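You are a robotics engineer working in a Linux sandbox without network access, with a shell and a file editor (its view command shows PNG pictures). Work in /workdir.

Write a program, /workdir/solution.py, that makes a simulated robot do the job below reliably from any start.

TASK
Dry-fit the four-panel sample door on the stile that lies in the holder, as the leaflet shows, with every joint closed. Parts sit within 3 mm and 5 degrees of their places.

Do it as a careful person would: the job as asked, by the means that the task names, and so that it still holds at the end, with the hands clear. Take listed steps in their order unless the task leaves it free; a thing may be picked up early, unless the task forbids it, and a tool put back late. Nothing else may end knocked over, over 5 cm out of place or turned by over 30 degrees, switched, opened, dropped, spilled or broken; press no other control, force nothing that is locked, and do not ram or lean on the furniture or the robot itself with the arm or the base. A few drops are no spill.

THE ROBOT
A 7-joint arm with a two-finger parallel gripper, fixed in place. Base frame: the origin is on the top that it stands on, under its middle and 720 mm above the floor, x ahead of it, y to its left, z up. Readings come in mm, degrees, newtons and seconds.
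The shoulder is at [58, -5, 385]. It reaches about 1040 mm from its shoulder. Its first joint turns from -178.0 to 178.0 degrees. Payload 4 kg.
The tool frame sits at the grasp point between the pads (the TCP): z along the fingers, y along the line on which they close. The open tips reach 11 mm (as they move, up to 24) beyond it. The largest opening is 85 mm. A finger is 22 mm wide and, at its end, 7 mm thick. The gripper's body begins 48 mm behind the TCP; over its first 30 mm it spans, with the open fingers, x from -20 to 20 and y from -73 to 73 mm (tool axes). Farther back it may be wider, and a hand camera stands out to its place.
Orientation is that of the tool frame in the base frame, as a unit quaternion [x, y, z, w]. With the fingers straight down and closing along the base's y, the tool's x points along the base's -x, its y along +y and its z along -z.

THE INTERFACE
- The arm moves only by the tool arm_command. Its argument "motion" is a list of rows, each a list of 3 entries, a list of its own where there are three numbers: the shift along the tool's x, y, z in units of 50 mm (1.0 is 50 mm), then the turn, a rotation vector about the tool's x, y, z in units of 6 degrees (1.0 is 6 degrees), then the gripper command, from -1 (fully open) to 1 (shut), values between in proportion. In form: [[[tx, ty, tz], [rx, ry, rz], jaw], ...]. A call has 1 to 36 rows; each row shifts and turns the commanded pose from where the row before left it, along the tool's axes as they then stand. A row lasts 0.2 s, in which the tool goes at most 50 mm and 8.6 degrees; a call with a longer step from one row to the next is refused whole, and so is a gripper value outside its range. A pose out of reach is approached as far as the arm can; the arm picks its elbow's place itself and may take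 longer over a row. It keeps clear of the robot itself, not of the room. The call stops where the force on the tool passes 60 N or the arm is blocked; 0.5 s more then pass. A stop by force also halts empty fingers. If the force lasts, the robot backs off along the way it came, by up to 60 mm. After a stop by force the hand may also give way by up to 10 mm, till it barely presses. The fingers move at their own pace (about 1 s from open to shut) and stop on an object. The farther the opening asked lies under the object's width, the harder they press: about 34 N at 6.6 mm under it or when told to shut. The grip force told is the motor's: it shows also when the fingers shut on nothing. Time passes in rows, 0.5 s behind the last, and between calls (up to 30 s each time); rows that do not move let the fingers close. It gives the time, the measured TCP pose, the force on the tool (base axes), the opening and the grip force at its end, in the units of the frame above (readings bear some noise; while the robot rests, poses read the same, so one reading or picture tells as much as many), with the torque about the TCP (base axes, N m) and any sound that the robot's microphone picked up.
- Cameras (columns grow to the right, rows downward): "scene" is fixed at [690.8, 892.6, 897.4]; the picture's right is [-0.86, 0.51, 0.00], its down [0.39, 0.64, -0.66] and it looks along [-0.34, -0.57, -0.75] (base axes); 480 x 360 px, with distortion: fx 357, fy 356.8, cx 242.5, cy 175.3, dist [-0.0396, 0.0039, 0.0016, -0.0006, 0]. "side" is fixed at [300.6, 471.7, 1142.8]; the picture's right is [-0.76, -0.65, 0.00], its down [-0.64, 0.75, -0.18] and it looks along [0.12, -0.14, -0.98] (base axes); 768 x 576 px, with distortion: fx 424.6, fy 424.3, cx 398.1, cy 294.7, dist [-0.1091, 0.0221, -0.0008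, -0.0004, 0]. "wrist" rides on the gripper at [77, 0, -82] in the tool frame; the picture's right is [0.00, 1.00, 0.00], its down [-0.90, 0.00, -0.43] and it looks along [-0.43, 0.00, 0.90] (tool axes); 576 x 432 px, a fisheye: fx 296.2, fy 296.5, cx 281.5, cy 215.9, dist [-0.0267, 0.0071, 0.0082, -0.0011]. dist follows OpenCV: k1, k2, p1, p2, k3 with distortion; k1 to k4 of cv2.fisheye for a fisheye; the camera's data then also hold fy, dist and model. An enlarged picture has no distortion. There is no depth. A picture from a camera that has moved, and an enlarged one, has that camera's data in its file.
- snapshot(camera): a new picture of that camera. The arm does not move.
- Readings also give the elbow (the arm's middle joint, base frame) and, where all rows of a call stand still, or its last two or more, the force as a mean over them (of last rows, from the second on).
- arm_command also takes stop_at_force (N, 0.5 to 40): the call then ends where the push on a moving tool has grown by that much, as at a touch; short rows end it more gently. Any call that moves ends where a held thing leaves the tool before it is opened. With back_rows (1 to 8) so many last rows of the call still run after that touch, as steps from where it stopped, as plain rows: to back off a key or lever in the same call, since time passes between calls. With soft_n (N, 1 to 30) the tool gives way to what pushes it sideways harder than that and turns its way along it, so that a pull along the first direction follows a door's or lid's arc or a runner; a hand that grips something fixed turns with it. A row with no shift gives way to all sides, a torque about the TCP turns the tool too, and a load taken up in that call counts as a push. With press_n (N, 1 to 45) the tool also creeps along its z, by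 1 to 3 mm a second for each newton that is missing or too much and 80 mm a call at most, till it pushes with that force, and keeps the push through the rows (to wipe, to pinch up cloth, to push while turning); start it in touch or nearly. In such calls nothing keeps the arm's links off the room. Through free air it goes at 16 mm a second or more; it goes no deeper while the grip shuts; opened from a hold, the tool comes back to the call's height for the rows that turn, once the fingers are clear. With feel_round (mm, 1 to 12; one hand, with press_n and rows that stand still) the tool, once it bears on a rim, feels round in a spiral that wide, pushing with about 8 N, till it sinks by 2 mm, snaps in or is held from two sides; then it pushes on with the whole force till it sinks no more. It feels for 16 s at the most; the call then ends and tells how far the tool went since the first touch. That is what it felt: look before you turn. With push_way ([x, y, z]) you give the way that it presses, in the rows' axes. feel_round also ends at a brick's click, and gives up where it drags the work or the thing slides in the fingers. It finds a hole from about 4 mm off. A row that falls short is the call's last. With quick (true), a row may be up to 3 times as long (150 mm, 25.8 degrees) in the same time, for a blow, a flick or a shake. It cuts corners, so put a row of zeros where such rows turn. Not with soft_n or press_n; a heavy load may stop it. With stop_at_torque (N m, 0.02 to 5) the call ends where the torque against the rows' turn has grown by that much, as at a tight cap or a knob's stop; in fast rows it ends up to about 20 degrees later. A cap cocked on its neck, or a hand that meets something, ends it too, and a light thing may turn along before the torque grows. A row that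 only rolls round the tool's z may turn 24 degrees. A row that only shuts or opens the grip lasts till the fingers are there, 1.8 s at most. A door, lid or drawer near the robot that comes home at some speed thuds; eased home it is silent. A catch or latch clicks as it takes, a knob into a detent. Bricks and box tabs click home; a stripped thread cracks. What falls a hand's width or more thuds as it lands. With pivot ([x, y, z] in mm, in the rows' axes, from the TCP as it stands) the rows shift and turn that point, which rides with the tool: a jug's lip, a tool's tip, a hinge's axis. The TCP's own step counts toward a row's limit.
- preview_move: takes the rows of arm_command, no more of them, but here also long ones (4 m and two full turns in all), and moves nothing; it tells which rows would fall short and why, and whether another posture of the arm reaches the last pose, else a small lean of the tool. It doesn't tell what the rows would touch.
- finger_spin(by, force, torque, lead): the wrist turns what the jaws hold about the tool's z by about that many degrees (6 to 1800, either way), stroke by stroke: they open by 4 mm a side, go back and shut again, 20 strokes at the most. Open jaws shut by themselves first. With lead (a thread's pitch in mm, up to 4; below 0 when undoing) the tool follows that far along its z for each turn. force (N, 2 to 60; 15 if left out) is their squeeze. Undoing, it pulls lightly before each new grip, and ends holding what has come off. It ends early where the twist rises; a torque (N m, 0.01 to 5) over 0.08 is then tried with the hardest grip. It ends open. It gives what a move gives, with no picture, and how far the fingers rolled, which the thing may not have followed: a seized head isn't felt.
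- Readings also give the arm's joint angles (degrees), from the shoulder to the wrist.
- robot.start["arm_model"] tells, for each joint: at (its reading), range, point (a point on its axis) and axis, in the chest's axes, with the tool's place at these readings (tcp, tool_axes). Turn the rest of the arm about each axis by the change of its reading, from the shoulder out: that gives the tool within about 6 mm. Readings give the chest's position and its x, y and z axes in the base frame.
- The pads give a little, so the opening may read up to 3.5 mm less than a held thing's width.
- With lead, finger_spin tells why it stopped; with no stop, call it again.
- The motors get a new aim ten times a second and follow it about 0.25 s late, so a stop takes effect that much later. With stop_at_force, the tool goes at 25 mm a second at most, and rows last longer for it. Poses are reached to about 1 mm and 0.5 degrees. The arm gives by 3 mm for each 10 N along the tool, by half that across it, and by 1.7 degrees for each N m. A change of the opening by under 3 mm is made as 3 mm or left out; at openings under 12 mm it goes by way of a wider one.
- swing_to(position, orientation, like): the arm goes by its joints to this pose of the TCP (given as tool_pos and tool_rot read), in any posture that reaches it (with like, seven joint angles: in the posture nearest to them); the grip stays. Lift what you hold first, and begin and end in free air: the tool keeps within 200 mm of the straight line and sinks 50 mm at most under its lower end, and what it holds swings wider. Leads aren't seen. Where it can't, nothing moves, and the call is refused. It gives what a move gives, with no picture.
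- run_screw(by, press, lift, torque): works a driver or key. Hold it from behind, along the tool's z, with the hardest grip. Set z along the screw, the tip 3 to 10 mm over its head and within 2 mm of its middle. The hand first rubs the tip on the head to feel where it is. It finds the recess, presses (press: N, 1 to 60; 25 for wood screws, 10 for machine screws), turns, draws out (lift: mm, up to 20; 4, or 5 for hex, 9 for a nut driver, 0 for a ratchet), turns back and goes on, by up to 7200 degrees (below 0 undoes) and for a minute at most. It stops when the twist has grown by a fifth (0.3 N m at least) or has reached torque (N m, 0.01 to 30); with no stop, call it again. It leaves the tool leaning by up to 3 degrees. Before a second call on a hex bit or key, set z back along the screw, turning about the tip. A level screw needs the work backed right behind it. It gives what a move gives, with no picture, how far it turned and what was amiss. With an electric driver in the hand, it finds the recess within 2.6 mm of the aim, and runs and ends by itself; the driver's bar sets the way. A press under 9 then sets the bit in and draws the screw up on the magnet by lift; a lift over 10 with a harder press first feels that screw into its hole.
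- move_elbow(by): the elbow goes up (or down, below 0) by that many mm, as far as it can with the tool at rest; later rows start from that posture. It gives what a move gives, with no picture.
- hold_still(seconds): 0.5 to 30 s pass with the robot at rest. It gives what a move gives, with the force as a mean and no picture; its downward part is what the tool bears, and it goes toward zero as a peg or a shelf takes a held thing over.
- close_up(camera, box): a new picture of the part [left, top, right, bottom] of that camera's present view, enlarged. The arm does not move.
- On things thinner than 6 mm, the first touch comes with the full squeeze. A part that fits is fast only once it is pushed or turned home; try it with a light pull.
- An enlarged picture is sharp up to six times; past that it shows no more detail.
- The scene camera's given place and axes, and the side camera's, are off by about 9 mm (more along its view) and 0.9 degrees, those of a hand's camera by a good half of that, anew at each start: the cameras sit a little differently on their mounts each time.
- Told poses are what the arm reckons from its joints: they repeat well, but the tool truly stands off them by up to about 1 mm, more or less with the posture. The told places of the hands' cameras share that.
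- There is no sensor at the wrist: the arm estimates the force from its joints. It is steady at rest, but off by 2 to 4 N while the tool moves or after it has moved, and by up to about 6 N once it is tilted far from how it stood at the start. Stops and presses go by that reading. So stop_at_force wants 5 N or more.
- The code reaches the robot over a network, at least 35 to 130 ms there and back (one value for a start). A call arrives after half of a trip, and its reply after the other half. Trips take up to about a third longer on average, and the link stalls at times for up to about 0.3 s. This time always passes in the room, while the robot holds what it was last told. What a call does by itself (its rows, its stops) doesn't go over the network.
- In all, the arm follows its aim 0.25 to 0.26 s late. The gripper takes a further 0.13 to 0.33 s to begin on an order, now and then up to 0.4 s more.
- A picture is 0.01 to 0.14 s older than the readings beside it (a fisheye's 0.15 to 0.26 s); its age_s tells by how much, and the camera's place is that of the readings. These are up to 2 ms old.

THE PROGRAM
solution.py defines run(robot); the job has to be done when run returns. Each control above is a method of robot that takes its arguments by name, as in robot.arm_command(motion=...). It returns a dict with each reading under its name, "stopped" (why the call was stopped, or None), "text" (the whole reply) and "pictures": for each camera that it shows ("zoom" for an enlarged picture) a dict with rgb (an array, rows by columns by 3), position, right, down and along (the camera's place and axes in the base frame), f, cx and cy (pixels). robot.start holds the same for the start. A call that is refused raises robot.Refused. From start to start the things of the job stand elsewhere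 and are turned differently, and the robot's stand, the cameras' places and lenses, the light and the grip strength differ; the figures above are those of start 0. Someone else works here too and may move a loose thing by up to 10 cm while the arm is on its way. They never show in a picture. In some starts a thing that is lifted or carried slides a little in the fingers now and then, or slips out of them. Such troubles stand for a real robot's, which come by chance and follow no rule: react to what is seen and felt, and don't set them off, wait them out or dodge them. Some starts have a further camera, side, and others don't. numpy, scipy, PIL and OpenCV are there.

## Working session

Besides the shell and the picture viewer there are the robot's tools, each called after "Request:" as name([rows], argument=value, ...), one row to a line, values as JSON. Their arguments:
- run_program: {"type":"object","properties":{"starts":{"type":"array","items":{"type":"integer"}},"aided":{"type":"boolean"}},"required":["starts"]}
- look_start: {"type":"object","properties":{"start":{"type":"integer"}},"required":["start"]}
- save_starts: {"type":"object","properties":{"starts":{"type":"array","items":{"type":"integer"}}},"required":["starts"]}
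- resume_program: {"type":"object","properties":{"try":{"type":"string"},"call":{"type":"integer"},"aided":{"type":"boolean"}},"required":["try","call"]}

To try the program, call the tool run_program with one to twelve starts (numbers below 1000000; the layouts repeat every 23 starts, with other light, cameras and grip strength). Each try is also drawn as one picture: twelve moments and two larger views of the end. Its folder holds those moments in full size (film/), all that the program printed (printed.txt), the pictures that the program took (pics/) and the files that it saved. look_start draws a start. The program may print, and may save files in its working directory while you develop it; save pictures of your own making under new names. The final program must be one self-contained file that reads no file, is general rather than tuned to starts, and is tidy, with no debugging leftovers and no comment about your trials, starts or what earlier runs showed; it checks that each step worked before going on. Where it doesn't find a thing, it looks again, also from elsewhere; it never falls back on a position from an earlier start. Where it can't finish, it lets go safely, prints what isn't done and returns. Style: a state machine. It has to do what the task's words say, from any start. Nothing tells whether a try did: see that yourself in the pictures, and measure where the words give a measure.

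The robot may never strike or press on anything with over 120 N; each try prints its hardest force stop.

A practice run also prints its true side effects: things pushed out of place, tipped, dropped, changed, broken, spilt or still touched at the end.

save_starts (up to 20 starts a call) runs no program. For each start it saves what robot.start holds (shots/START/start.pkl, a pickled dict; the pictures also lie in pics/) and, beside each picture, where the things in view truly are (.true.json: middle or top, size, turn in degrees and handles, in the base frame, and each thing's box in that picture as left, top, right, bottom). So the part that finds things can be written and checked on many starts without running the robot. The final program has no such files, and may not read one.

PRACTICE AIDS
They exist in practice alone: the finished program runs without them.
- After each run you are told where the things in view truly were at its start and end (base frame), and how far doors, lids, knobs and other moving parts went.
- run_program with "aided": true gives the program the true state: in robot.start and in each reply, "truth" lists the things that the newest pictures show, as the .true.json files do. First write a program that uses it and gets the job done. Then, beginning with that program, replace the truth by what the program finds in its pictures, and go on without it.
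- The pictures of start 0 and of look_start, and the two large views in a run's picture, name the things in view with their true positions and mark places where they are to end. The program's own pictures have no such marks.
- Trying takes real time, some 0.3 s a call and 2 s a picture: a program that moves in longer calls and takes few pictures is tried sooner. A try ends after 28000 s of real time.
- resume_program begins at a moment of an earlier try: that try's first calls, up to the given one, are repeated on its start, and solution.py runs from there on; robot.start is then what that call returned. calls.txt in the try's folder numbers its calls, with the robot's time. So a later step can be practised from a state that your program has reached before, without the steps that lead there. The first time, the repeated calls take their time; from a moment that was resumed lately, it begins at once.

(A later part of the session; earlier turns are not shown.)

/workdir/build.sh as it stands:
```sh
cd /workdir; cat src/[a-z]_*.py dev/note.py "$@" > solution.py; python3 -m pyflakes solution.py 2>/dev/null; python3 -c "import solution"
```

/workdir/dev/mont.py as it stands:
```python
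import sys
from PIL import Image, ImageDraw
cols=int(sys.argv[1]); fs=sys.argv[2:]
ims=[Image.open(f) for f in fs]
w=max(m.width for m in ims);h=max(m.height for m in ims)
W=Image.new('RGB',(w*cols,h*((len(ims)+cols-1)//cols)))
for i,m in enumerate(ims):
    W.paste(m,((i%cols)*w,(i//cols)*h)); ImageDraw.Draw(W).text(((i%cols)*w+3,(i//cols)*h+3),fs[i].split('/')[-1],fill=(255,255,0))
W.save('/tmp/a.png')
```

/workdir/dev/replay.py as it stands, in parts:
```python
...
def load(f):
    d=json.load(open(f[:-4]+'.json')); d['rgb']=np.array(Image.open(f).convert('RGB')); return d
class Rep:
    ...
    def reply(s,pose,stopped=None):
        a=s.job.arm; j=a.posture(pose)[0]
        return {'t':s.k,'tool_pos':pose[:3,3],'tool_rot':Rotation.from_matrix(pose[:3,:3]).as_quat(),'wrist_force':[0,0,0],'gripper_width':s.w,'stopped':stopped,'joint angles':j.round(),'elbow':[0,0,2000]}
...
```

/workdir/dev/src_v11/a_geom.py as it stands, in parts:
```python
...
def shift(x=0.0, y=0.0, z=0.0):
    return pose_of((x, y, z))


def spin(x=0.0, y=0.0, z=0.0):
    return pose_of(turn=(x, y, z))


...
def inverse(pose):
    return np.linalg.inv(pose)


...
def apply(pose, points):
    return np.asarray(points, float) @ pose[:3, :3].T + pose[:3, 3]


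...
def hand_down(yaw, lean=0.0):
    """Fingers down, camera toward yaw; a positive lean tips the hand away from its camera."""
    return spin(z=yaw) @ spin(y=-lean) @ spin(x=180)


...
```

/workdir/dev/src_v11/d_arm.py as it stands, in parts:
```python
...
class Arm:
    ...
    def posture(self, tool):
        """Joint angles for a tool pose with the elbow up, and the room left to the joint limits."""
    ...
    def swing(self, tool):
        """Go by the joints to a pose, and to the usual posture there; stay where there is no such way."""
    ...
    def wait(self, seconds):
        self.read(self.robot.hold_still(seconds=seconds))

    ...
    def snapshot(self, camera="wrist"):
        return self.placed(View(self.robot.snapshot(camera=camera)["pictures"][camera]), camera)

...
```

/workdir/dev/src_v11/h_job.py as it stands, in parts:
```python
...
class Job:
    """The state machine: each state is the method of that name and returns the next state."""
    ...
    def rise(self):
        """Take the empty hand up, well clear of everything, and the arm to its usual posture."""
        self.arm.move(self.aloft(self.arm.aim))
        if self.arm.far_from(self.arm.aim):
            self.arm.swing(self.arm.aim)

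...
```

```bash
cd /workdir && grep -v "^   fit\|^   in hand" runs/056_start127/log.txt | cut -c1-260 | sed -n 1,110p; ls runs/056_start127/film
```

```text
== FIND_DOOR  0.0 [83.0, 21.7, -4.2, 87.3, 1.6, 71.0, 92.4]
freed (84.1, 153.0, 776.0) [91.9, 230.0, 736.0] [83.5, 33.6, -4.7, 65.1, 2.6, 81.4, 92.1] None
swing [  56.69   -3.28    0.    119.59   24.34   79.68 -128.11] [61.7, -3.3, 5.0, 119.5, 24.5, 79.9, -128.2] None [-0.32  0.34 -0.3  -0.11 -0.02  0.09]
swing [ 59.65   2.26   0.   105.91   0.02  59.83  -0.09] [61.0, 2.3, 1.6, 105.9, -0.1, 59.8, 0.2] None [ 0.37 -0.27  0.28 -0.01  0.03 -0.  ]
== CALIBRATE  30.8 [60.9, 2.1, 1.6, 106.1, -0.2, 59.8, 0.3]
swing [ 69.69  21.98   0.    92.92  11.03  64.95 -91.48] [70.0, 22.1, 0.6, 92.8, 10.8, 65.0, -91.3] None [ 0.04 -0.22  0.44 -0.14 -0.01  0.19]
swing [ 62.95   2.11   0.   118.24   0.05  34.65  -0.11] [55.6, 2.4, -7.3, 117.8, 0.4, 35.0, -0.3] None [ 0.06  0.36 -0.45 -0.03 -0.22  0.18]
swing [ 59.52  22.21   0.    92.57 -11.02  64.47  88.05] [57.2, 22.2, -3.4, 92.7, -9.4, 64.0, 86.7] None [ 0.1  -0.51  0.05 -0.22 -0.24 -0.16]
swing [13.6  25.47  0.   88.38 -0.01 81.15 -0.04] [13.2, 25.5, -0.3, 88.3, 0.1, 81.2, 0.2] None [ 0.28  0.68  0.13 -0.08 -0.06 -0.11]
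mount [-2.21  0.11 -8.37  0.25  0.17  0.34] door [266.04 220.3   31.77   0.    -0.02  89.92] 6
mount [-2.14  0.13 -8.4   0.25  0.16  0.33] door [266.05 220.3   31.77   0.01  -0.01  89.93] 6
== SURVEY  70.3 [9.6, 2.8, 17.1, 134.4, -3.7, 43.7, -56.3]
swing [  38.86    0.2     0.    116.25   25.19   78.45 -125.74] [32.4, 0.3, -6.6, 116.2, 25.5, 78.3, -126.0] None [-0.57  0.1  -0.2   0.4   0.26 -0.11]
swing [41.87  3.25  0.   99.32 -0.01 85.43 -0.06] [40.3, 3.3, -1.6, 99.3, 0.2, 85.4, 0.0] None [ 0.43  0.31  0.03 -0.13 -0.02 -0.1 ]
survey #13
place [(0.89, array([0.9 , 0.93]), 1357), (0.59, array([0.74, 0.38]), 1062), (0.78, array([0.88, 0.48]), 1228)]
slots [[0.74, 0.88, 0.73], [0.9, 0.67, 0.74], [0.75, 0.69, 0.88]]
place [(0.81, array([0.86, 0.8 ]), 3116), (0.81, array([0.86, 0.8 ]), 3116), (0.81, array([0.86, 0.8 ]), 3116)]
slots [[0.87, 0.58, 0.88, 0.56], [0.48, 0.88, 0.56, 0.9], [0.87, 0.58, 0.88, 0.56], [0.48, 0.88, 0.56, 0.9]]
place [(0.99, array([0.86, 1.  ]), 1464), (0.99, array([0.86, 1.  ]), 1463), (0.93, array([0.48, 0.96]), 1431), (0.89, array([0.79, 0.86]), 1141)]
place [(0.97, array([0.91, 0.98]), 1059), (0.66, array([0.57, 0.66]), 467), (0.97, array([0.92, 0.98]), 1058)]
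place [(0.96, array([0.89, 0.97]), 429), (0.69, array([0.83, 0.66]), 289), (0.97, array([0.9 , 0.98]), 426)]
[('narrow rail (step 2)', [252.0, -151.0, 100.9, -0.0, 0.6, 94.3]), ('lock rail (step 2)', [352.3, -141.7, 101.6, 0.2, -0.4, 95.1]), ('wide rail (step 2)', [152.1, -159.0, 100.9, 0.1, 0.1, 95.3]), ('short panel (step 3)', [245.1, 596.4, 44.2, 0.1, 0.2, 107.3])
scene coarse 0.9343295217531733 1833
scene [ 0.97 -6.58 -8.44 -0.4   0.28 -0.3 ] 0.904270845784637 5679
== CHOOSE  94.7 [62.8, 38.2, -10.6, 54.0, 7.2, 76.2, -3.8]
== APPROACH narrow rail (step 2) 94.7 [62.8, 38.2, -10.6, 54.0, 7.2, 76.2, -3.8]
plan 2.0 [   0.    0.   58. -118.  118.   19.] 0 40.0 open 64.0 aside 0 short 0 seat [266. 400. 122.   0.  -0.  90.] tilts 18.401382232066357 17.99706603853466
swing [-26.01   7.24   0.   113.85   9.85  74.96  26.32] [-25.0, 7.1, 1.3, 114.1, 9.9, 74.8, 26.5] None [-0.24 -0.38  0.13 -0.16  0.07  0.06]
groove 10.628579360902538
== GRASP narrow rail (step 2) 113.9 [-25.0, 19.3, 1.9, 124.7, 11.2, 52.6, 22.9]
opening 40.0 force [ 1.92  2.82 -1.82] off [-0.25 -0.08 -0.11  0.24 -0.23 -0.11]
== CARRY narrow rail (step 2) 125.2 [-24.9, 24.4, 2.3, 127.7, 12.0, 44.2, 22.2]
== ALIGN narrow rail (step 2) 131.0 [42.3, 38.7, -15.9, 91.2, -6.8, 61.3, -52.0]
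      steer [ 0.   0.  36.3] [-0.92 -0.94 -0.81 -0.33  0.32 -0.14] [ 2.1  0.4 -1.1]
== ENTER narrow rail (step 2) 133.8 [42.4, 39.7, -15.8, 92.1, -6.7, 59.5, -51.8]
      steer [ 0.   0.  29.8] [ 0.34 -0.53 -0.01 -0.33  0.3  -0.03] [ 1.   2.6 -0.5]
      steer [ 0.   0.  27.3] [-0.61 -0.04 -0.41 -0.33  0.32 -0.14] [ 1.9  0.9 -0.4]
      steer [ 0.   0.  26.4] [ 0.39 -0.53 -0.11 -0.33  0.32 -0.14] [ 0.9  0.8 -2.2]
      steer [ 0.   0.  26.3] [-0.31 -0.24  0.09 -0.33  0.32 -0.14] [ 1.5  1.6 -2. ]
      steer [ 0.   0.  23.5] [-0.26 -0.14 -0.11 -0.33  0.3  -0.03] [ 2.3  3.4 -2.2]
      steer [ 0.   0.  20.7] [-0.41 -0.44  0.09 -0.33  0.32 -0.14] [ 1.6  0.7 -0.8]
      steer [ 0.   0.  18.4] [-0.01 -0.24 -0.11 -0.33  0.32 -0.14] [ 1.8  1.8 -1.9]
      steer [ 0.   0.  15.5] [-0.06 -0.34 -0.21 -0.33  0.3  -0.03] [ 1.5  0.8 -1.9]
      steer [ 0.   0.  12.7] [-0.16 -0.44 -0.21 -0.33  0.3  -0.03] [ 1.9  2.5 -0.8]
== LOWER narrow rail (step 2) 145.0 [42.5, 41.9, -15.5, 93.3, -6.5, 56.2, -51.1]
      steer [ 0.   0.  -3.5] [-0.56  0.26 -3.2  -0.22  0.08 -0.06] [0.5 1.1 5.6]
seated at [ 0.56 -0.26 -0.3   0.22 -0.08  0.06] [0.53 1.14 5.6 ] None
== RELEASE narrow rail (step 2) 146.7 [42.8, 43.3, -15.3, 93.6, -6.4, 54.6, -50.9]
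== INSPECT narrow rail (step 2) 151.5 [42.3, 37.5, -15.7, 90.8, -7.1, 62.9, -52.0]
swing [ 48.52  33.78   0.    73.97 -14.9   85.92 134.27] [47.8, 33.9, -1.1, 73.9, -14.3, 85.8, 133.8] None [-0.38  0.02 -0.01  0.12  0.04  0.07]
in door 0.97
groove 105.24597858180499
gap [0. 0.] 
== CHOOSE narrow rail (step 2) 164.7 [47.5, 35.3, -1.6, 77.0, -14.1, 81.5, 134.7]
== APPROACH lock rail (step 2) 164.7 [47.5, 35.3, -1.6, 77.0, -14.1, 81.5, 134.7]
plan 0.0 [   0.    0.   58. -112.  112.   28.] 0 50.0 open 74.0 aside 0 short 0 seat [266. 205. 122.   0.  -0.  90.] tilts 27.891215305594635 27.99706343664914
swing [-16.74  25.09   0.    92.96   9.69  88.26  19.35] [-15.8, 25.1, 1.6, 92.9, 9.3, 88.3, 19.8] None [-0.13 -0.28  0.2   0.12 -0.14  0.3 ]
== GRASP lock rail (step 2) 174.8 [-15.8, 34.0, 1.6, 101.7, 9.7, 70.5, 17.5]
opening 49.9 force [2.39 3.83 1.39] off [ 0.16  0.53 -0.67 -0.15 -0.06 -0.21]
== CARRY lock rail (step 2) 185.6 [-15.4, 38.1, 2.0, 103.6, 9.9, 64.8, 15.9]
SHORT [ 55.7 245.  -19.3  -1.9   0.4  -2.9] [ 2.3  2.9 -0.1] stopped in row 6: the held thing left the tool; the commanded pose is now the measured one
TROUBLE Trouble('the arm stopped short: stopped in row 6: the held thing left the tool; the commanded pose is now the measured one')
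== RECOVER lock rail (step 2) 187.1 [-5.0, 31.9, -1.2, 111.2, 5.0, 64.6, 4.2]
== SURVEY lock rail (step 2) 194.9 [-5.2, 19.7, -1.4, 101.5, 4.3, 86.4, 6.1]
swing [ -13.35    2.72    0.    109.11   19.38   75.98 -115.76] [-7.6, 2.7, 6.2, 109.1, 19.1, 76.1, -115.2] None [-0.17  0.39 -0.17 -0.24  0.03 -0.1 ]
swing [  38.86    0.2     0.    116.25   25.19   78.45 -125.74] [19.3, 0.6, -19.4, 115.8, 25.4, 78.3, -125.4] None [-0.    0.22 -0.02  0.13 -0.11 -0.25]
swing [41.87  3.25  0.   99.32 -0.01 85.43 -0.06] [39.1, 3.4, -2.9, 99.2, 0.3, 85.5, -0.5] None [-0.07 -0.02  0.2  -0.21 -0.07  0.27]
survey #28
place [(0.94, array([0.96, 0.93]), 1319), (0.94, array([0.96, 0.92]), 1319), (0.59, array([0.72, 0.41]), 967), (0.82, array([0.91, 0.5 ]), 1180)]
slots [[0.29, 0.16, 0.88]]
place [(0.82, array([0.86, 0.81]), 3101), (0.81, array([0.86, 0.8 ]), 3091), (0.81, array([0.86, 0.8 ]), 3091), (0.81, array([0.85, 0.8 ]), 3091)]
slots [[0.87, 0.54, 0.9, 0.54], [0.48, 0.83, 0.46, 0.93], [0.87, 0.54, 0.9, 0.54], [0.48, 0.83, 0.46, 0.93]]
place [(0.99, array([0.87, 1.  ]), 1342), (0.99, array([0.87, 1.  ]), 1342), (0.94, array([0.56, 0.96]), 1332), (0.77, array([0.38, 0.8 ]), 1364), (0.89, array([0.79, 0.86]), 1135)]
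place [(0.98, array([0.95, 0.98]), 824), (0.97, array([0.95, 0.98]), 824), (0.71, array([0.65, 0.72]), 460)]
place [(0.98, array([0.92, 0.99]), 436), (0.98, array([0.92, 0.99]), 436), (0.72, array([0.87, 0.69]), 289), (0.98, array([0.91, 0.99]), 435), (0.39, array([0.6 , 0.32]), 315)]
[('lock rail (step 2)', None), ('wide rail (step 2)', [152.3, -159.0, 101.0, 0.1, 0.1, 95.0]), ('short panel (step 3)', [245.0, 596.8, 44.4, 0.0, 0.1, 107.3]), ('long panel (step 3)', [187.9, 579.0, 45.4, 0.1, -0.3, 107.1]), ('short muntin (step 4)', [434.7, 3
== HUNT lock rail (step 2) 224.6 [62.7, 38.2, -10.8, 54.1, 7.3, 76.2, -3.7]
hull [0.7]
swing [ 34.08  10.24   0.   107.99  -3.33  62.37 -77.73] [36.3, 10.1, 2.9, 108.1, -3.9, 62.3, -76.9] None [ 0.22 -0.08 -0.07  0.11 -0.03  0.11]
swing [44.83 17.59  0.   97.99 -0.   67.43 -0.04] [43.4, 17.7, -1.5, 97.9, 0.4, 67.4, -0.3] None [0.23 0.33 0.13 0.1  0.06 0.12]
swing [ 55.52  10.16   0.   108.09   3.33  62.35  77.71] [55.4, 10.1, 0.3, 108.1, 3.2, 62.3, 78.1] None [-0.54 -0.03 -0.03  0.04  0.13 -0.04]
hunt lock rail (step 2) [305. 244.  36. -71. -60. -63.] #29
hull [4.15 4.09 4.  ]
fallen [(0.53, 1302), (0.4, 1402), (0.42, 1364), (0.44, 1623), (0.51, 1339), (0.17, 1346)]
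hull [0.54]
swing [ 12.63  21.44   0.    89.15  -3.16  69.88 -80.51] [13.6, 21.4, 1.6, 89.2, -3.7, 69.9, -80.0] None [ 0.16 -0.17 -0.05  0.12  0.14  0.14]
swing [21.05 29.3   0.   76.54 -0.   77.16 -0.03] [19.7, 29.3, -1.8, 76.6, 0.8, 77.0, -0.6] None [-0.32  0.34 -0.23  0.08  0.1   0.15]
swing [29.42 21.36  0.   89.27  3.16 69.84 80.5 ] [27.9, 21.4, -1.7, 89.2, 3.6, 69.7, 79.9] None [ 0.28  0.39  0.14 -0.06  0.27  0.31]
hunt lock rail (step 2) [ 474.  159.   88. -145.  101.  -32.] #30
hull [3.76 3.67 3.66]
fallen [(0.27, 1451), (0.23, 1681), (0.32, 1457), (0.23, 1397), (0.3, 1415), (0.26, 1557)]
hull [0.45]
swing [ 26.25  27.89   0.    79.69  -3.11  72.84 -81.5 ] [27.2, 27.7, 1.6, 79.9, -3.9, 72.7, -80.5] None [-0.28  0.38 -0.23  0.07 -0.03 -0.24]
swing [33.85 36.3   0.   65.1  -0.   81.59 -0.03] [33.5, 36.3, -0.4, 65.1, 0.2, 81.5, 0.1] None [ 0.13  0.11  0.15 -0.05 -0.01 -0.15]
swing [41.39 27.81  0.   79.82  3.11 72.78 81.49] [39.6, 28.2, -2.5, 79.3, 4.3, 73.2, 80.6] None [-0.29  0.64  0.08  0.23  0.02  0.17]
hunt lock rail (step 2) [ 469.  274.   83.  127. -117.   40.] #31
hull [4.06 4.05 4.05]
fallen [(0.22, 1781), (0.23, 1953), (0.25, 1798), (0.19, 1832), (0.22, 1804), (0.22, 1724)]
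== CHOOSE lock rail (step 2) 334.9 [39.5, 27.6, -2.7, 80.2, 4.3, 72.3, 80.9]
== INSPECT lock rail (step 2) 334.9 [39.5, 27.6, -2.7, 80.2, 4.3, 72.3, 80.9]
swing [ 30.1   18.25   0.   100.25 -10.08  79.14 153.27] [27.5, 18.4, -3.5, 100.2, -9.1, 78.9, 152.2] None [ 0.31  0.42  0.33  0.14  0.04 -0.05]
swing [ 22.89  34.21   0.    78.31 -11.3   95.37 -21.22] [23.5, 34.1, 1.6, 78.5, -12.0, 95.4, -20.0] None [ 0.13  0.66 -0.03  0.27 -0.02 -0.26]
in door 0.24
== SURVEY lock rail (step 2) 370.3 [37.0, 43.6, -5.7, 73.7, 0.5, 92.7, -7.4]
swing [ -43.19    2.19    0.    114.2    25.59   77.95 -124.51] [-38.0, 2.0, 5.9, 114.3, 25.3, 77.8, -123.8] None [ 0.11  0.46  0.38 -0.23 -0.15  0.09]
swing [  86.05    3.57    0.    104.51   12.06   75.15 -107.24] [82.8, 3.9, -3.3, 104.2, 12.3, 75.4, -107.6] None [-0.26 -0.16  0.14 -0.13 -0.01  0.28]
swing [79.36 18.93  0.   84.99  0.01 64.08 -0.06] [75.6, 7.8, -8.9, 101.1, 13.9, 74.8, -104.2] the arm was blocked (arm near the robot's body); the commanded pose is now the measured one [-163.28   40.53  -28.58  -20.89   -0.37   92.8 ]
TROUBLE Trouble("the arm stopped short: the arm was blocked (arm near the robot's body); the commanded pose is now the measured one")
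== RECOVER lock rail (step 2) 392.4 [75.6, 7.8, -8.9, 101.1, 13.9, 74.8, -104.2]
00_0s.png
01_48s.png
02_88s.png
03_120s.png
04_183s.png
05_270s.png
06_388s.png
07_549s.png
08_786s.png
09_924s.png
10_1085s.png
11_1238s.png
```

View /workdir/runs/056_start127/film.png

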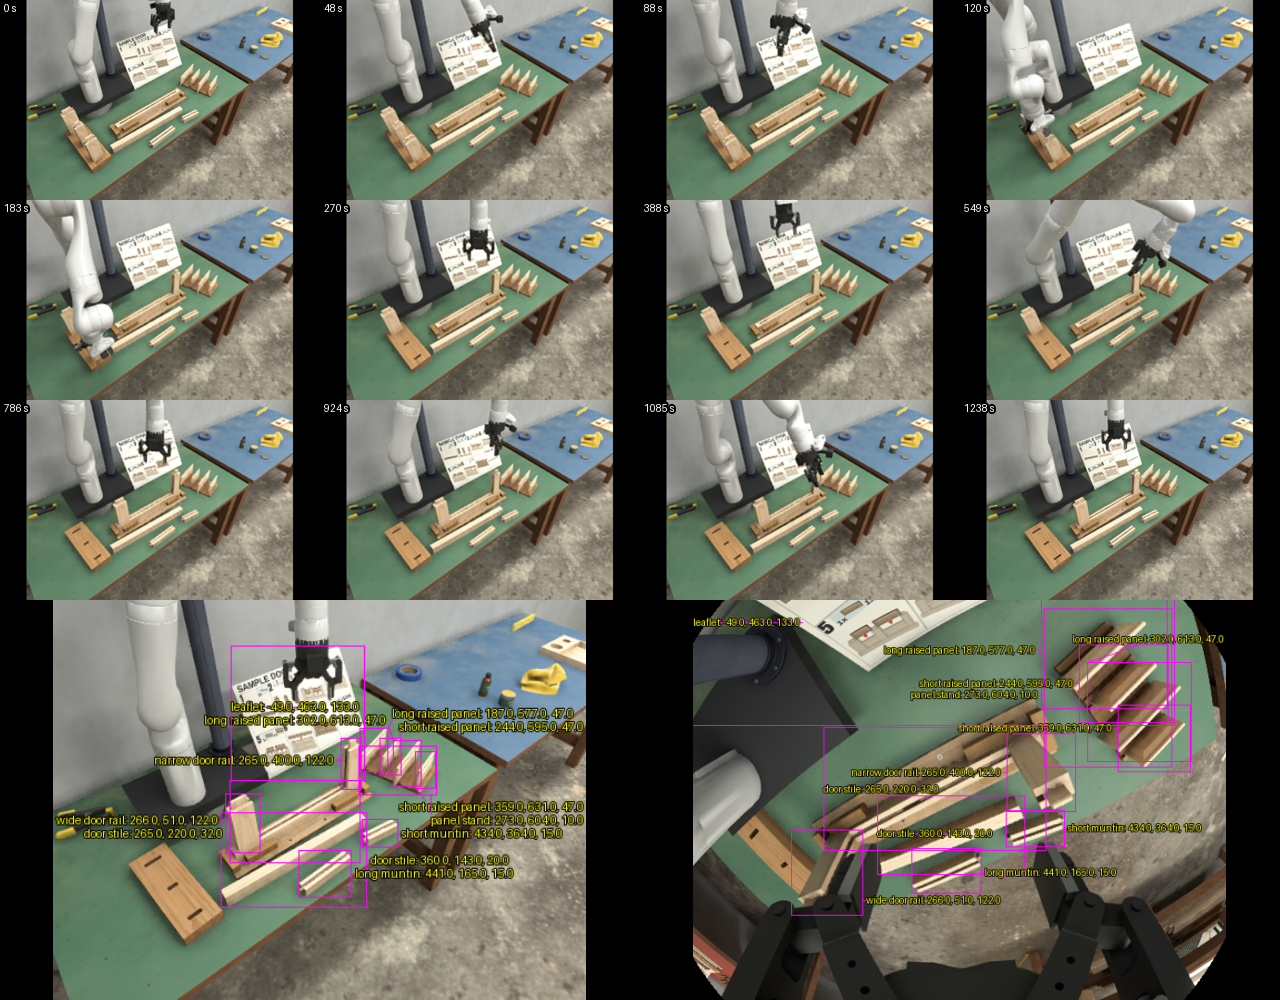

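```bash
cd /workdir && sed -n 270,385p src/h_job.py
```

```text
        """The hand can't get at the part or its seat: put what is in the way somewhere else."""
        bench, stuck = self.bench, self.part
        blocked, on_seat = [(stuck.shape, stuck.pose)], bench.in_the_way(stuck, bench.way_in(stuck), 0)
        for other in on_seat + bench.in_the_way(stuck, blocked, 30):
            plan = Planner(self.arm, bench, other).removal(blocked + bench.way_in(stuck)[:1])
            if plan and self.count(other) < 3:
                self.part, self.plan, other.pose = other, plan, plan.source
                return State.APPROACH
        self.part = on_seat[0] if on_seat else stuck
        return State.DRAG

    def drag(self):
        """Slide the part under the shut finger tips to where it lies freer."""
        part, arm = self.part, self.arm
        way = Planner(arm, self.bench, part).dragging()
        if way:
            start, end = way
            note("drag", twist_of(start).round(), twist_of(end).round())
            arm.set_jaw(0)
            self.travel(raised(start, 25))
            arm.follow([raised(start, -12)], step=5, stop_at_force=7)
            note("touched", arm.pose[2, 3] - start[2, 3], arm.force, arm.stopped)
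            press = dict(press_n=9, push_way=(-arm.aim[2, :3]).tolist())
            arm.follow([], rest=5, **press)
            note("pressed", arm.pose[2, 3] - start[2, 3], arm.force, arm.stopped)
            arm.follow([at_height(end, arm.aim[2, 3])], step=5, stop_at_force=22, **press)
            note("dragged", between(end, arm.pose), arm.force, arm.stopped)
            arm.follow([raised(arm.aim, 60)], step=10, rest=2)
            arm.aim = arm.pose
        part.pose, part.astray = None, True
        return State.SURVEY

    def not_there(self):
        """The part is not where it was thought to be."""
        self.part.pose = None
        self.part.astray |= self.count("not there") > 2
        return State.SURVEY

    # -- picking up

    def approach(self):
        """Look at the part from over its grip."""
        part, arm, plan = self.part, self.arm, self.plan
        note("plan", round(plan.cost, 1), twist_of(plan.grip.pose).round(), plan.grip.axis, plan.grip.width, "open", plan.opening, "aside", plan.aside, "short", plan.short,
             plan.place.kind, twist_of(plan.place.target).round(), "tilts", tilt_of(part.pose @ plan.grip.pose), tilt_of(plan.place.target @ plan.grip.pose))
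        arm.set_jaw(plan.opening)
        tool = part.pose @ plan.grip.pose
        above = raised(tool, {"rail": 75, "stile": 335}.get(part.kind, 150))
        if part.kind != "rail" and tilt_of(tool) < 31:
            above = shift(*(0.7 * (part.pose[:3, 3] - apply(above, HAND_CAMERA))[:2])) @ above
        part.failures.append(tool)
        if not self.look_from(above, raised(tool, 150), raised(tool, 70), tool @ shift(z=-150), tool @ shift(z=-90)):
            raise Trouble("the part is out of reach")
        view = arm.close_up(apply(part.pose, part.shape.points), 14)
        fit = self.measure([view], part.shape, part.pose, self.spread_of_rest((3, 3, 1.5, 0.7, 0.3, 1.5)), part)
        if fit.score < 0.6 or fit.support[:3][fit.seen[:3] > 6].min(initial=1) < 0.4:
            return self.not_there()
        part.pose, turn = fit.pose, part.turn_in(fit)
        if turn is not None and self.count("turned over") % 3:
            part.pose = fit.pose @ turn
            part.failures.pop()
            return State.CHOOSE
        return State.GRASP

    def spread_of_rest(self, upright):
        """How far off the part's pose may be; given for a part that stands upright."""
        if self.part.astray:
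            return np.repeat(0.6 * np.reshape(upright, (2, 3)).max(1), 3)
        return upright

    def grasp(self):
        """Look once more from near by, take the part and lift it."""
        part, arm, plan = self.part, self.arm, self.plan
        offset = plan.grip.pose @ shift(y=plan.aside)
        far, near = (withdrawn(part.pose @ offset, by) for by in (75, 60))
        arm.move(arm.eased(at_height(far, max(arm.aim[2, 3], far[2, 3]))))
        arm.move(far, near, step=10, stop_at_force=1.5 * Steering.TOUCH)
        view = arm.close_up(apply(part.pose, part.shape.points))
        fit = self.measure([view], part.shape, part.pose, self.spread_of_rest((1, 1, 0.7, 0.3, 0.2, 0.5)), part)
        if fit.score < 0.6:
            return self.not_there()
        part.pose = fit.pose
        tool = part.pose @ offset
        arm.follow([withdrawn(tool, 50), tool], step=10, stop_at_force=Steering.TOUCH)
        if norm(between(tool, arm.pose)[:3]) > 5:
            note("MET", between(tool, arm.pose).round(1), arm.force, arm.stopped)
            raise Trouble("the hand met something on its way down")
        arm.follow([raised(arm.aim, 1.5)] * bool(arm.stopped), rest=0)
        arm.grip(0)
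        note("opening", arm.opening, "force", arm.force, "off", between(tool, arm.pose).round(2))
        if not plan.grip.holds(arm.opening):
            raise Trouble("the grip missed")
        part.held = shift(y=plan.aside) @ inverse(arm.pose) @ part.pose
        if not self.look_in_hand(1.0 if part.astray else 0.3):
            part.held = None
            raise Trouble("the part is not in the fingers as it should be")
        arm.move(raised(arm.aim, 35), step=5, stop_at_force=20)
        part.failures.pop()
        return State.CARRY

    def look_in_hand(self, slide=1.0):
        """Find how the part sits in the fingers, where it may have slid or swung; False if it doesn't show."""
        part, arm, grip = self.part, self.arm, self.plan.grip
        view = arm.close_up(apply(arm.pose @ part.held, part.shape.points), 18)
        tool = view.hand
        closing, plumb = np.eye(3)[grip.axis], np.abs((tool @ part.held)[2, :3])
        spread = np.r_[np.maximum(2 - 0.8 * closing, 4 * plumb), 2.5 * closing + (1 - closing) * (0.7 - 0.3 * plumb)]
        spread = np.minimum(spread, np.maximum(slide * spread, (1.2, 1.2, 1.2, 0.6, 0.6, 0.6)))
        pivot = apply(inverse(part.held), (0, 0, 5))
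        fits = []
        for swing, sag in ((0, 0), (0, 10), (7, 4), (-7, 4), (15, 4), (-15, 4), (0, 20), (25, 4), (-25, 4)):
            guess = raised(tool @ shift(z=5) @ spin(y=swing) @ shift(z=-5) @ part.held, -sag)
            fits.append(self.measure([view], part.shape, guess, spread, part, pivot=pivot))
            if fits[-1].score > 0.72:
                break
        fit = max(fits, key=lambda fit: fit.score)
```

```bash
cd /workdir && grep -n "ROBOT_POSTS\|ROBOT_PLATE\|BENCH_EDGE\|EDGE" src/*.py | head -20; python3 - <<'E'
import pickle,glob,numpy as np
s=pickle.load(open(sorted(glob.glob('shots/*/start.pkl'))[0],'rb'))
import pprint; pprint.pprint(s['arm_model']); print(s['chest position'])
E
grep -h "blocked (" runs/0[3-5]*/log.txt | cut -c1-220 | sort | uniq | head -40; grep -l "blocked (\|could not follow" runs/*/printed.txt
```

```text
src/a_geom.py:340:ROBOT_PLATE = Shape([box(-95, 125, -122, 207, 0, 100)], spacing=6.0)
src/a_geom.py:341:ROBOT_POSTS = Shape([slab(96, 96, 100, 440, x=60), slab(70, 70, 100, 900, -50, 165)], spacing=6.0)
src/e_bench.py:194:        self.fixtures = {ROBOT_PLATE: np.eye(4)}
src/e_bench.py:319:        others = [(shape, pose) for shape, pose in self.things() if shape in (LEAFLET, ROBOT_PLATE)]
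src/e_bench.py:321:        maps = wood_maps(survey, parts, racks, others + [(ROBOT_POSTS, np.eye(4))])
src/f_plan.py:26:        self.things = bench.things(part) + [(ROBOT_POSTS, np.eye(4))]
src/h_job.py:89:        while clearance(part.shape, at_height(tool @ part.held, 250), [(ROBOT_POSTS, np.eye(4))], 20) < 20:
src/h_job.py:209:        things, view = assembly(self.bench.things(ROBOT_PLATE, LEAFLET), 4.0), arm.snapshot("scene")
{'at': [-26.85, 40.85, -58.15, 85.95, 35.54, 72.98, 144.53],
 'axis': [[0.0, 0.0, 1.0],
          [0.4517, 0.8922, 0.0],
          [-0.5836, 0.2954, -0.7564],
          [-0.3349, 0.761, 0.5556],
          [-0.7791, -0.5553, 0.2909],
          [-0.5806, 0.8142, -0.0007],
          [-0.002, -0.0006, 1.0]],
 'point': [[60.0, 0.0, -128.3],
           [57.6, -4.8, 0.0],
           [177.5, -72.6, 159.2],
           [298.1, -129.9, 321.9],
           [458.4, -9.3, 264.8],
           [540.8, 49.6, 234.0],
           [541.0, 49.9, 66.5]],
 'range': [[-175.0, 175.0],
           [-126.0, 126.0],
           [-175.0, 175.0],
           [2.0, 145.0],
           [-175.0, 175.0],
           [-117.0, 117.0],
           [-175.0, 175.0]],
 'slides': [False, False, False, False, False, False, False],
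 'tcp': [541.3, 49.9, -75.5],
 'tool_axes': [[-1.0, -0.0003, -0.002],
               [-0.0003, 1.0, 0.0006],
               [0.002, 0.0006, -1.0]]}
[-0.0, 0.1, 384.9]
TROUBLE Trouble("the arm stopped short: the arm was blocked (arm near the robot's body); the commanded pose is now the measured one")
swing [  58.2    -0.05    0.    116.48   25.08   78.61 -126.03] [81.1, 21.5, -5.0, 88.7, 2.6, 70.5, 87.5] the arm was blocked (arm near the robot's body); the commanded pose is now the measured one [-345.83  -13.53 -146.
swing [  63.98   -0.34    0.    116.74   25.13   78.57 -125.88] [91.6, 21.0, -3.9, 86.5, 3.6, 73.4, 65.8] the arm was blocked (arm near the robot's body); the commanded pose is now the measured one [-350.64    2.7  -166.
swing [79.36 18.93  0.   84.99  0.01 64.08 -0.06] [75.6, 7.8, -8.9, 101.1, 13.9, 74.8, -104.2] the arm was blocked (arm near the robot's body); the commanded pose is now the measured one [-163.28   40.53  -28.58  -20.89 
runs/009_start11/printed.txt
runs/009_start4/printed.txt
runs/018_start11/printed.txt
runs/021_start3/printed.txt
runs/024_start11/printed.txt
runs/025_start4/printed.txt
runs/032_start33/printed.txt
runs/035_start24/printed.txt
runs/038_start11/printed.txt
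runs/044_start116/printed.txt
runs/044_start125/printed.txt
runs/051_start125/printed.txt
runs/055_start127/printed.txt
runs/056_start127/printed.txt
```

```bash
cd /workdir && python3 dev/mont.py 3 runs/056_start127/film/04_183s.png runs/056_start127/film/06_388s.png runs/055_start127/film/0[5-8]*.png; ls runs/056_start127/pics | head -60
```

```text
000_scene.json
000_scene.png
000_side.json
000_side.png
000_wrist.json
000_wrist.png
001_scene.json
001_scene.png
008_wrist.json
008_wrist.png
013_wrist.json
013_wrist.png
018_zoom.json
018_zoom.png
023_zoom.json
023_zoom.png
028_zoom.json
028_zoom.png
030_zoom.json
030_zoom.png
036_zoom.json
036_zoom.png
038_zoom.json
038_zoom.png
041_wrist.json
041_wrist.png
045_wrist.json
045_wrist.png
051_wrist.json
051_wrist.png
053_wrist.json
053_wrist.png
056_wrist.json
056_wrist.png
057_scene.json
057_scene.png
058_zoom.json
058_zoom.png
059_zoom.json
059_zoom.png
060_zoom.json
060_zoom.png
061_zoom.json
061_zoom.png
066_zoom.json
066_zoom.png
069_zoom.json
069_zoom.png
073_zoom.json
073_zoom.png
077_zoom.json
077_zoom.png
078_zoom.json
078_zoom.png
079_zoom.json
079_zoom.png
080_zoom.json
080_zoom.png
081_zoom.json
081_zoom.png
```

View /tmp/a.png

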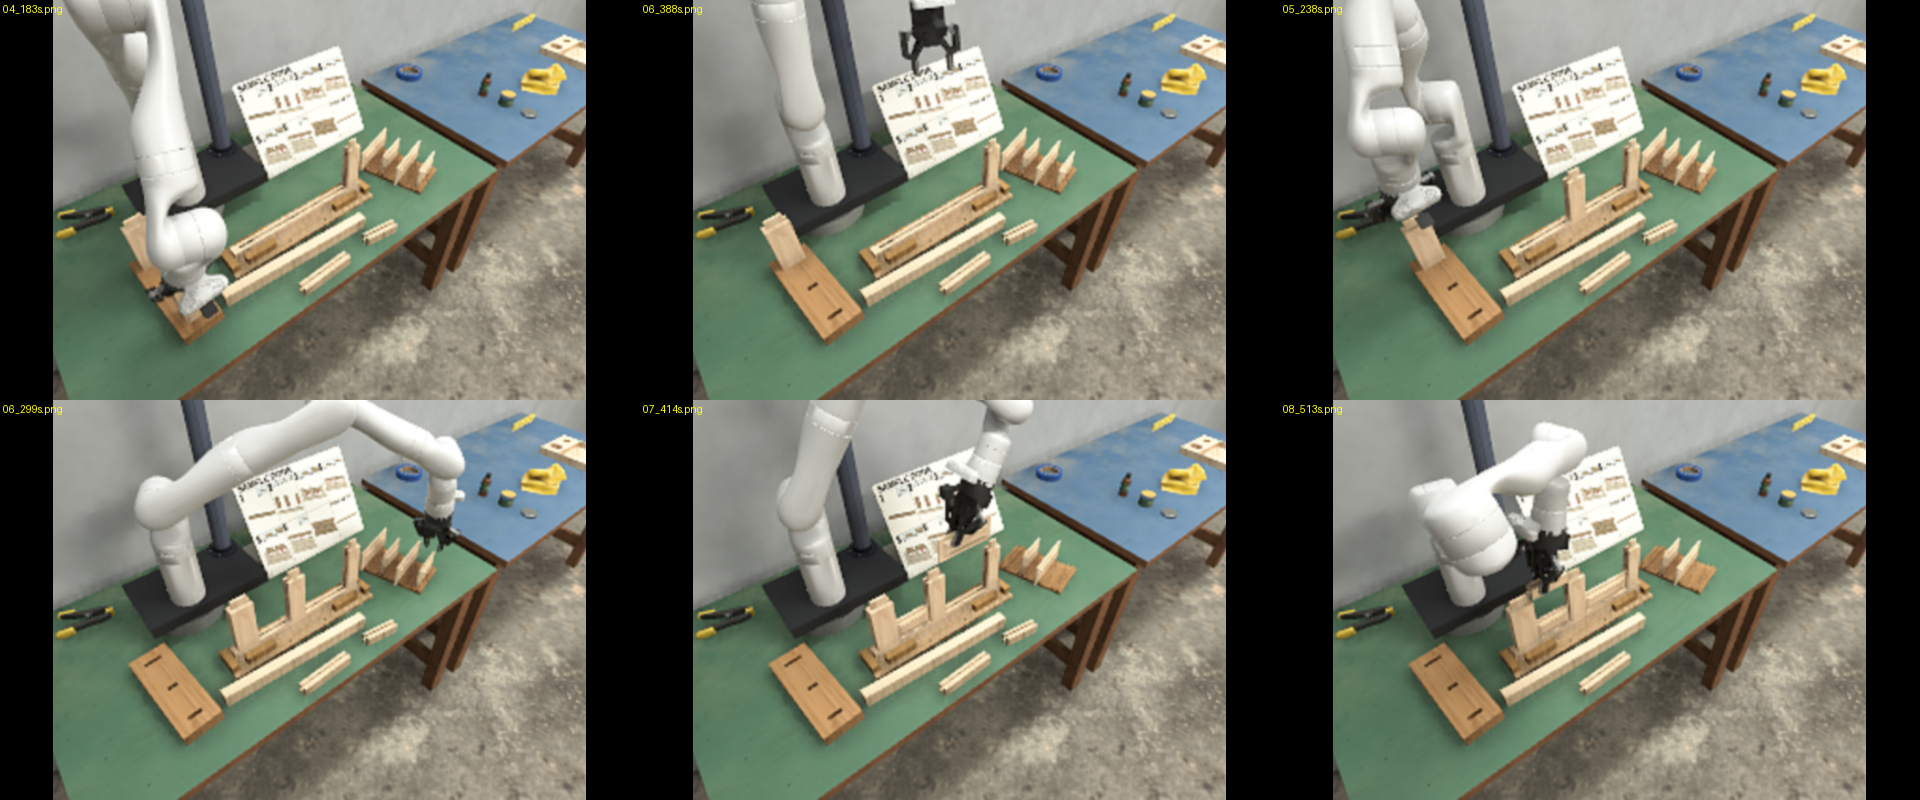

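```bash
cd /workdir && python3 dev/mont.py 2 runs/056_start127/pics/000_side.png runs/056_start127/pics/000_scene.png start0/pics/000_side.png start0/pics/000_scene.png; cp /tmp/a.png /tmp/b.png; python3 dev/mont.py 3 runs/056_start127/film/04_183s.png runs/056_start127/film/06_388s.png runs/055_start127/film/0[5-8]*.png; cat dev/mont.py
```

```text
import sys
from PIL import Image, ImageDraw
cols=int(sys.argv[1]); fs=sys.argv[2:]
ims=[Image.open(f) for f in fs]
w=max(m.width for m in ims);h=max(m.height for m in ims)
W=Image.new('RGB',(w*cols,h*((len(ims)+cols-1)//cols)))
for i,m in enumerate(ims):
    W.paste(m,((i%cols)*w,(i//cols)*h)); ImageDraw.Draw(W).text(((i%cols)*w+3,(i//cols)*h+3),fs[i].split('/')[-1],fill=(255,255,0))
W.save('/tmp/a.png')
```

View /tmp/b.png

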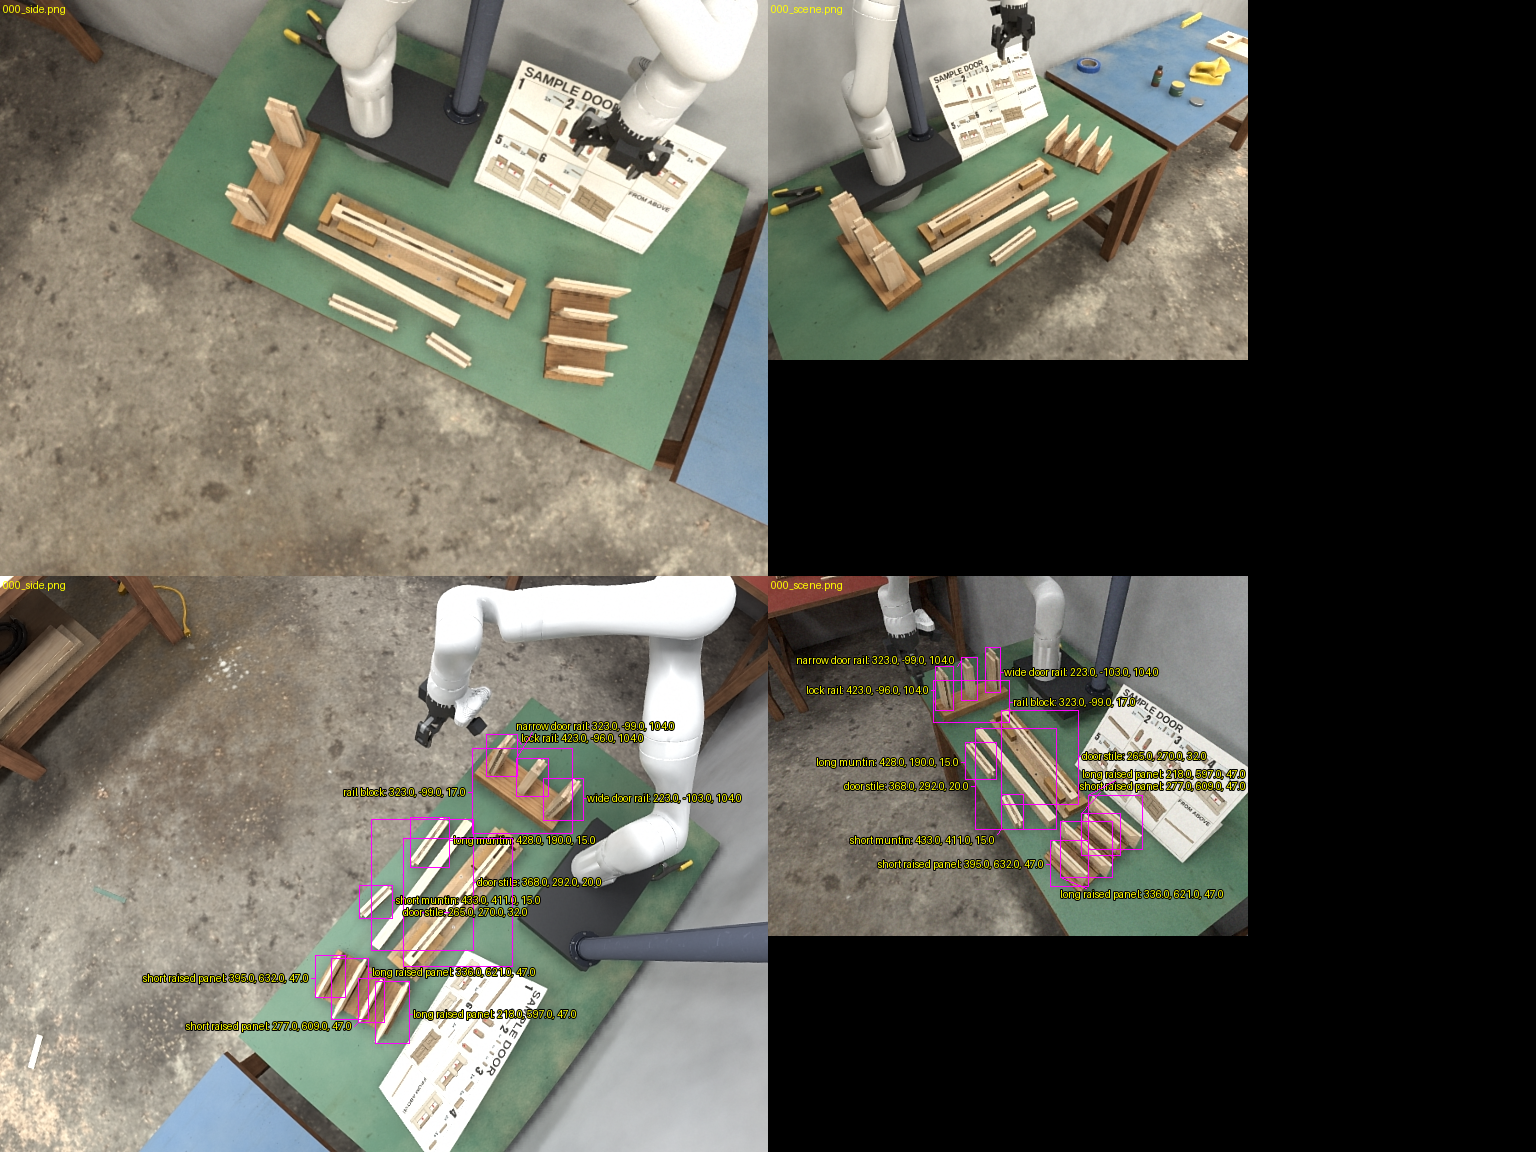

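```bash
cd /workdir && python3 - <<'E'
import json,glob,numpy as np
P=np.array([0,165,860.])
out=[]
for f in glob.glob('shots/*/pics/*.json')+glob.glob('runs/05*/pics/*_wrist.json')+glob.glob('runs/0*/pics/000_s*.json'):
    if 'true' in f: continue
    j=json.load(open(f))
    d=P-np.array(j['position'])
    z=d@np.array(j['along'])
    if z<=0: continue
    u=d@np.array(j['right'])/z; v=d@np.array(j['down'])/z
    m=max(abs(u)*j['f']/j['cx'],abs(v)*j['f']/j['cy'])
    out.append((round(m,2),f))
out.sort(); print(out[:10])
E
cat dev/note.py
```

```text
[(np.float64(1.1), 'runs/039_start13/pics/000_scene.json'), (np.float64(1.1), 'shots/13/pics/000_scene.json'), (np.float64(1.13), 'runs/032_start33/pics/000_side.json'), (np.float64(1.13), 'runs/035_start33/pics/000_side.json'), (np.float64(1.18), 'runs/027_start27/pics/000_scene.json'), (np.float64(1.18), 'runs/028_start27/pics/000_scene.json'), (np.float64(1.18), 'runs/029_start27/pics/000_scene.json'), (np.float64(1.18), 'runs/033_start27/pics/000_scene.json'), (np.float64(1.18), 'runs/034_start27/pics/000_scene.json'), (np.float64(1.18), 'runs/040_start21/pics/000_side.json')]


import pickle
_n=[0]
np.set_printoptions(precision=2,suppress=True,linewidth=200)
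def _shape(s):
    for k,v in globals().items():
        if v is s: return k
        if isinstance(v,dict) and k.isupper():
            for kk,vv in v.items():
                if vv is s: return '%s[%r]'%(k,kk)
    return s.solids
def _view(v):
    d={k:x for k,x in v.__dict__.items() if k not in('rgb','blurred','unblocked','blockers')}
    d['jpg']=cv2.imencode('.jpg',v.rgb.astype(np.uint8),[1,96])[1]
    d['blockers']=[(_shape(s),p,m) for s,p,m in v.blockers]
    return d
def note(*a,fit=None,job=None,views=None,trouble=None):
    if trouble is not None and not isinstance(trouble,Trouble):
        import traceback; a=a+('CRASH',''.join(traceback.format_exception(trouble))); print('CRASH',a)
    if job is not None:
        _n[0]+=1; a=a+('#%d'%_n[0],); b=job.bench
        with open('job%03d.pkl'%_n[0],'wb') as f:
            pickle.dump(dict(views=[_view(v) for v in views],door=b.door,mount=job.arm.mounts,fixtures={_shape(k):v for k,v in b.fixtures.items()},
                parts=[(p.pose,p.astray,p.fitted) for p in b.parts],reply={k:v for k,v in job.arm.reply.items() if k!='pictures'}),f)
    if fit is not None:
        _n[0]+=1; a=a+('#%d'%_n[0],)
        with open('fit%03d.pkl'%_n[0],'wb') as f:
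            pickle.dump(dict(views=[_view(v) for v in fit.views],shape=_shape(fit.shape),guess=fit.guess,pose=fit.pose,basis=fit.basis,
                         others=[(_shape(s),p) for s,p in fit.others]),f)
    with open('log.txt','a') as f: print(*a,file=f)
```

```bash
cd /workdir && cat > dev/x_head.py <<'E'
def run(robot):
    job=Job(robot); arm=job.arm
    job.rise()
    arm.swing(shift(480,0,450)@hand_down(0))
    target=np.array([0,165,850.])
    for tcp in ((520,60,640),(420,40,900),(600,330,700),(450,-100,760),(330,520,700),(330,520,880)):
        best=None
        for a in range(0,360,15):
          for b in range(-40,41,10):
            for roll in range(0,360,30):
                tool=shift(*tcp)@spin(z=a)@spin(y=90-b)@spin(z=roll)
                j,room=arm.posture(tool)
                if room<3: continue
                cam=tool@arm.camera
                d=apply(inverse(cam),target); ang=np.degrees(np.arctan2(np.hypot(d[0],d[1]+0.15*d[2]),d[2]))
                if best is None or ang<best[0]: best=(ang,tool,j)
        if best is None: continue
        print(tcp,best[0],best[2].round())
        try: arm.swing(best[1])
        except Trouble as t: print(t)
        arm.wait(0.5); arm.snapshot(); print(arm.reply['joint angles'])
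E
sh build.sh dev/x_head.py
```

```text
(no output)
```

Request:
run_program(starts=[0], aided=true)

```text
start 0: the program ran to its end; ended at 22 s after 20 calls; force stops 0; side effects: none; picture: runs/057_start0/film.png
truly, at the start (base frame, mm): door stile middle [368.0, 292.0, 20.0], turned 93.0 degrees; wide door rail middle [223.0, -103.0, 104.0], turned 92.0 degrees; lock rail middle [423.0, -96.0, 104.0], turned 92.0 degrees; narrow door rail middle [323.0, -99.0, 104.0], turned 92.0 degrees; short raised panel middle [395.0, 632.0, 47.0], turned 101.0 degrees; short raised panel middle [277.0, 609.0, 47.0], turned 101.0 degrees; short muntin middle [433.0, 411.0, 15.0], turned 85.0 degrees; long raised panel middle [336.0, 621.0, 47.0], turned 101.0 degrees; long raised panel middle [218.0, 597.0, 47.0], turned 101.0 degrees; long muntin middle [428.0, 190.0, 15.0], turned 95.0 degrees; door stile middle [265.0, 270.0, 32.0], turned 90.0 degrees; rail block middle [323.0, -99.0, 17.0], turned 92.0 degrees
truly, at the end (base frame, mm): door stile middle [368.0, 292.0, 20.0], turned 93.0 degrees; wide door rail middle [223.0, -103.0, 104.0], turned 92.0 degrees; lock rail middle [423.0, -96.0, 104.0], turned 92.0 degrees; narrow door rail middle [323.0, -99.0, 104.0], turned 92.0 degrees; short raised panel middle [395.0, 632.0, 47.0], turned 101.0 degrees; short raised panel middle [277.0, 609.0, 47.0], turned 101.0 degrees; short muntin middle [433.0, 411.0, 15.0], turned 85.0 degrees; long raised panel middle [336.0, 621.0, 47.0], turned 101.0 degrees; long raised panel middle [218.0, 597.0, 47.0], turned 101.0 degrees; long muntin middle [428.0, 190.0, 15.0], turned 95.0 degrees; door stile middle [265.0, 270.0, 32.0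], turned 90.0 degrees
(520, 60, 640) 59.486778321325446 [-32.  26.   0.  98. -89. 109.   3.]
[-0.3, 14.9, -0.4, 80.9, 0.3, 84.3, 0.0]
(420, 40, 900) 65.9362271003478 [-45.   9.   0.  41. -83. 114. -37.]
[-42.2, 8.7, 3.9, 40.5, -84.9, 114.6, -36.8]
(600, 330, 700) 48.764650401357784 [   8.   61.    0.   36.   61. -113. -154.]
[-42.2, 8.7, 3.9, 40.5, -84.9, 114.6, -36.8]
(450, -100, 760) 67.45864897474165 [ -59.   11.    0.  107. -102.  111.   23.]
[-42.2, 8.7, 3.9, 40.5, -84.9, 114.6, -36.8]
(330, 520, 700) 54.63515286830347 [  36.   43.    0.   75.   66. -111. -159.]
[-42.2, 8.7, 3.9, 40.5, -84.9, 114.6, -36.8]
(330, 520, 880) 54.08168217444336 [  40.   47.    0.   41.   48. -104. -164.]
[-42.2, 8.7, 3.9, 40.5, -84.9, 114.6, -36.8]
```

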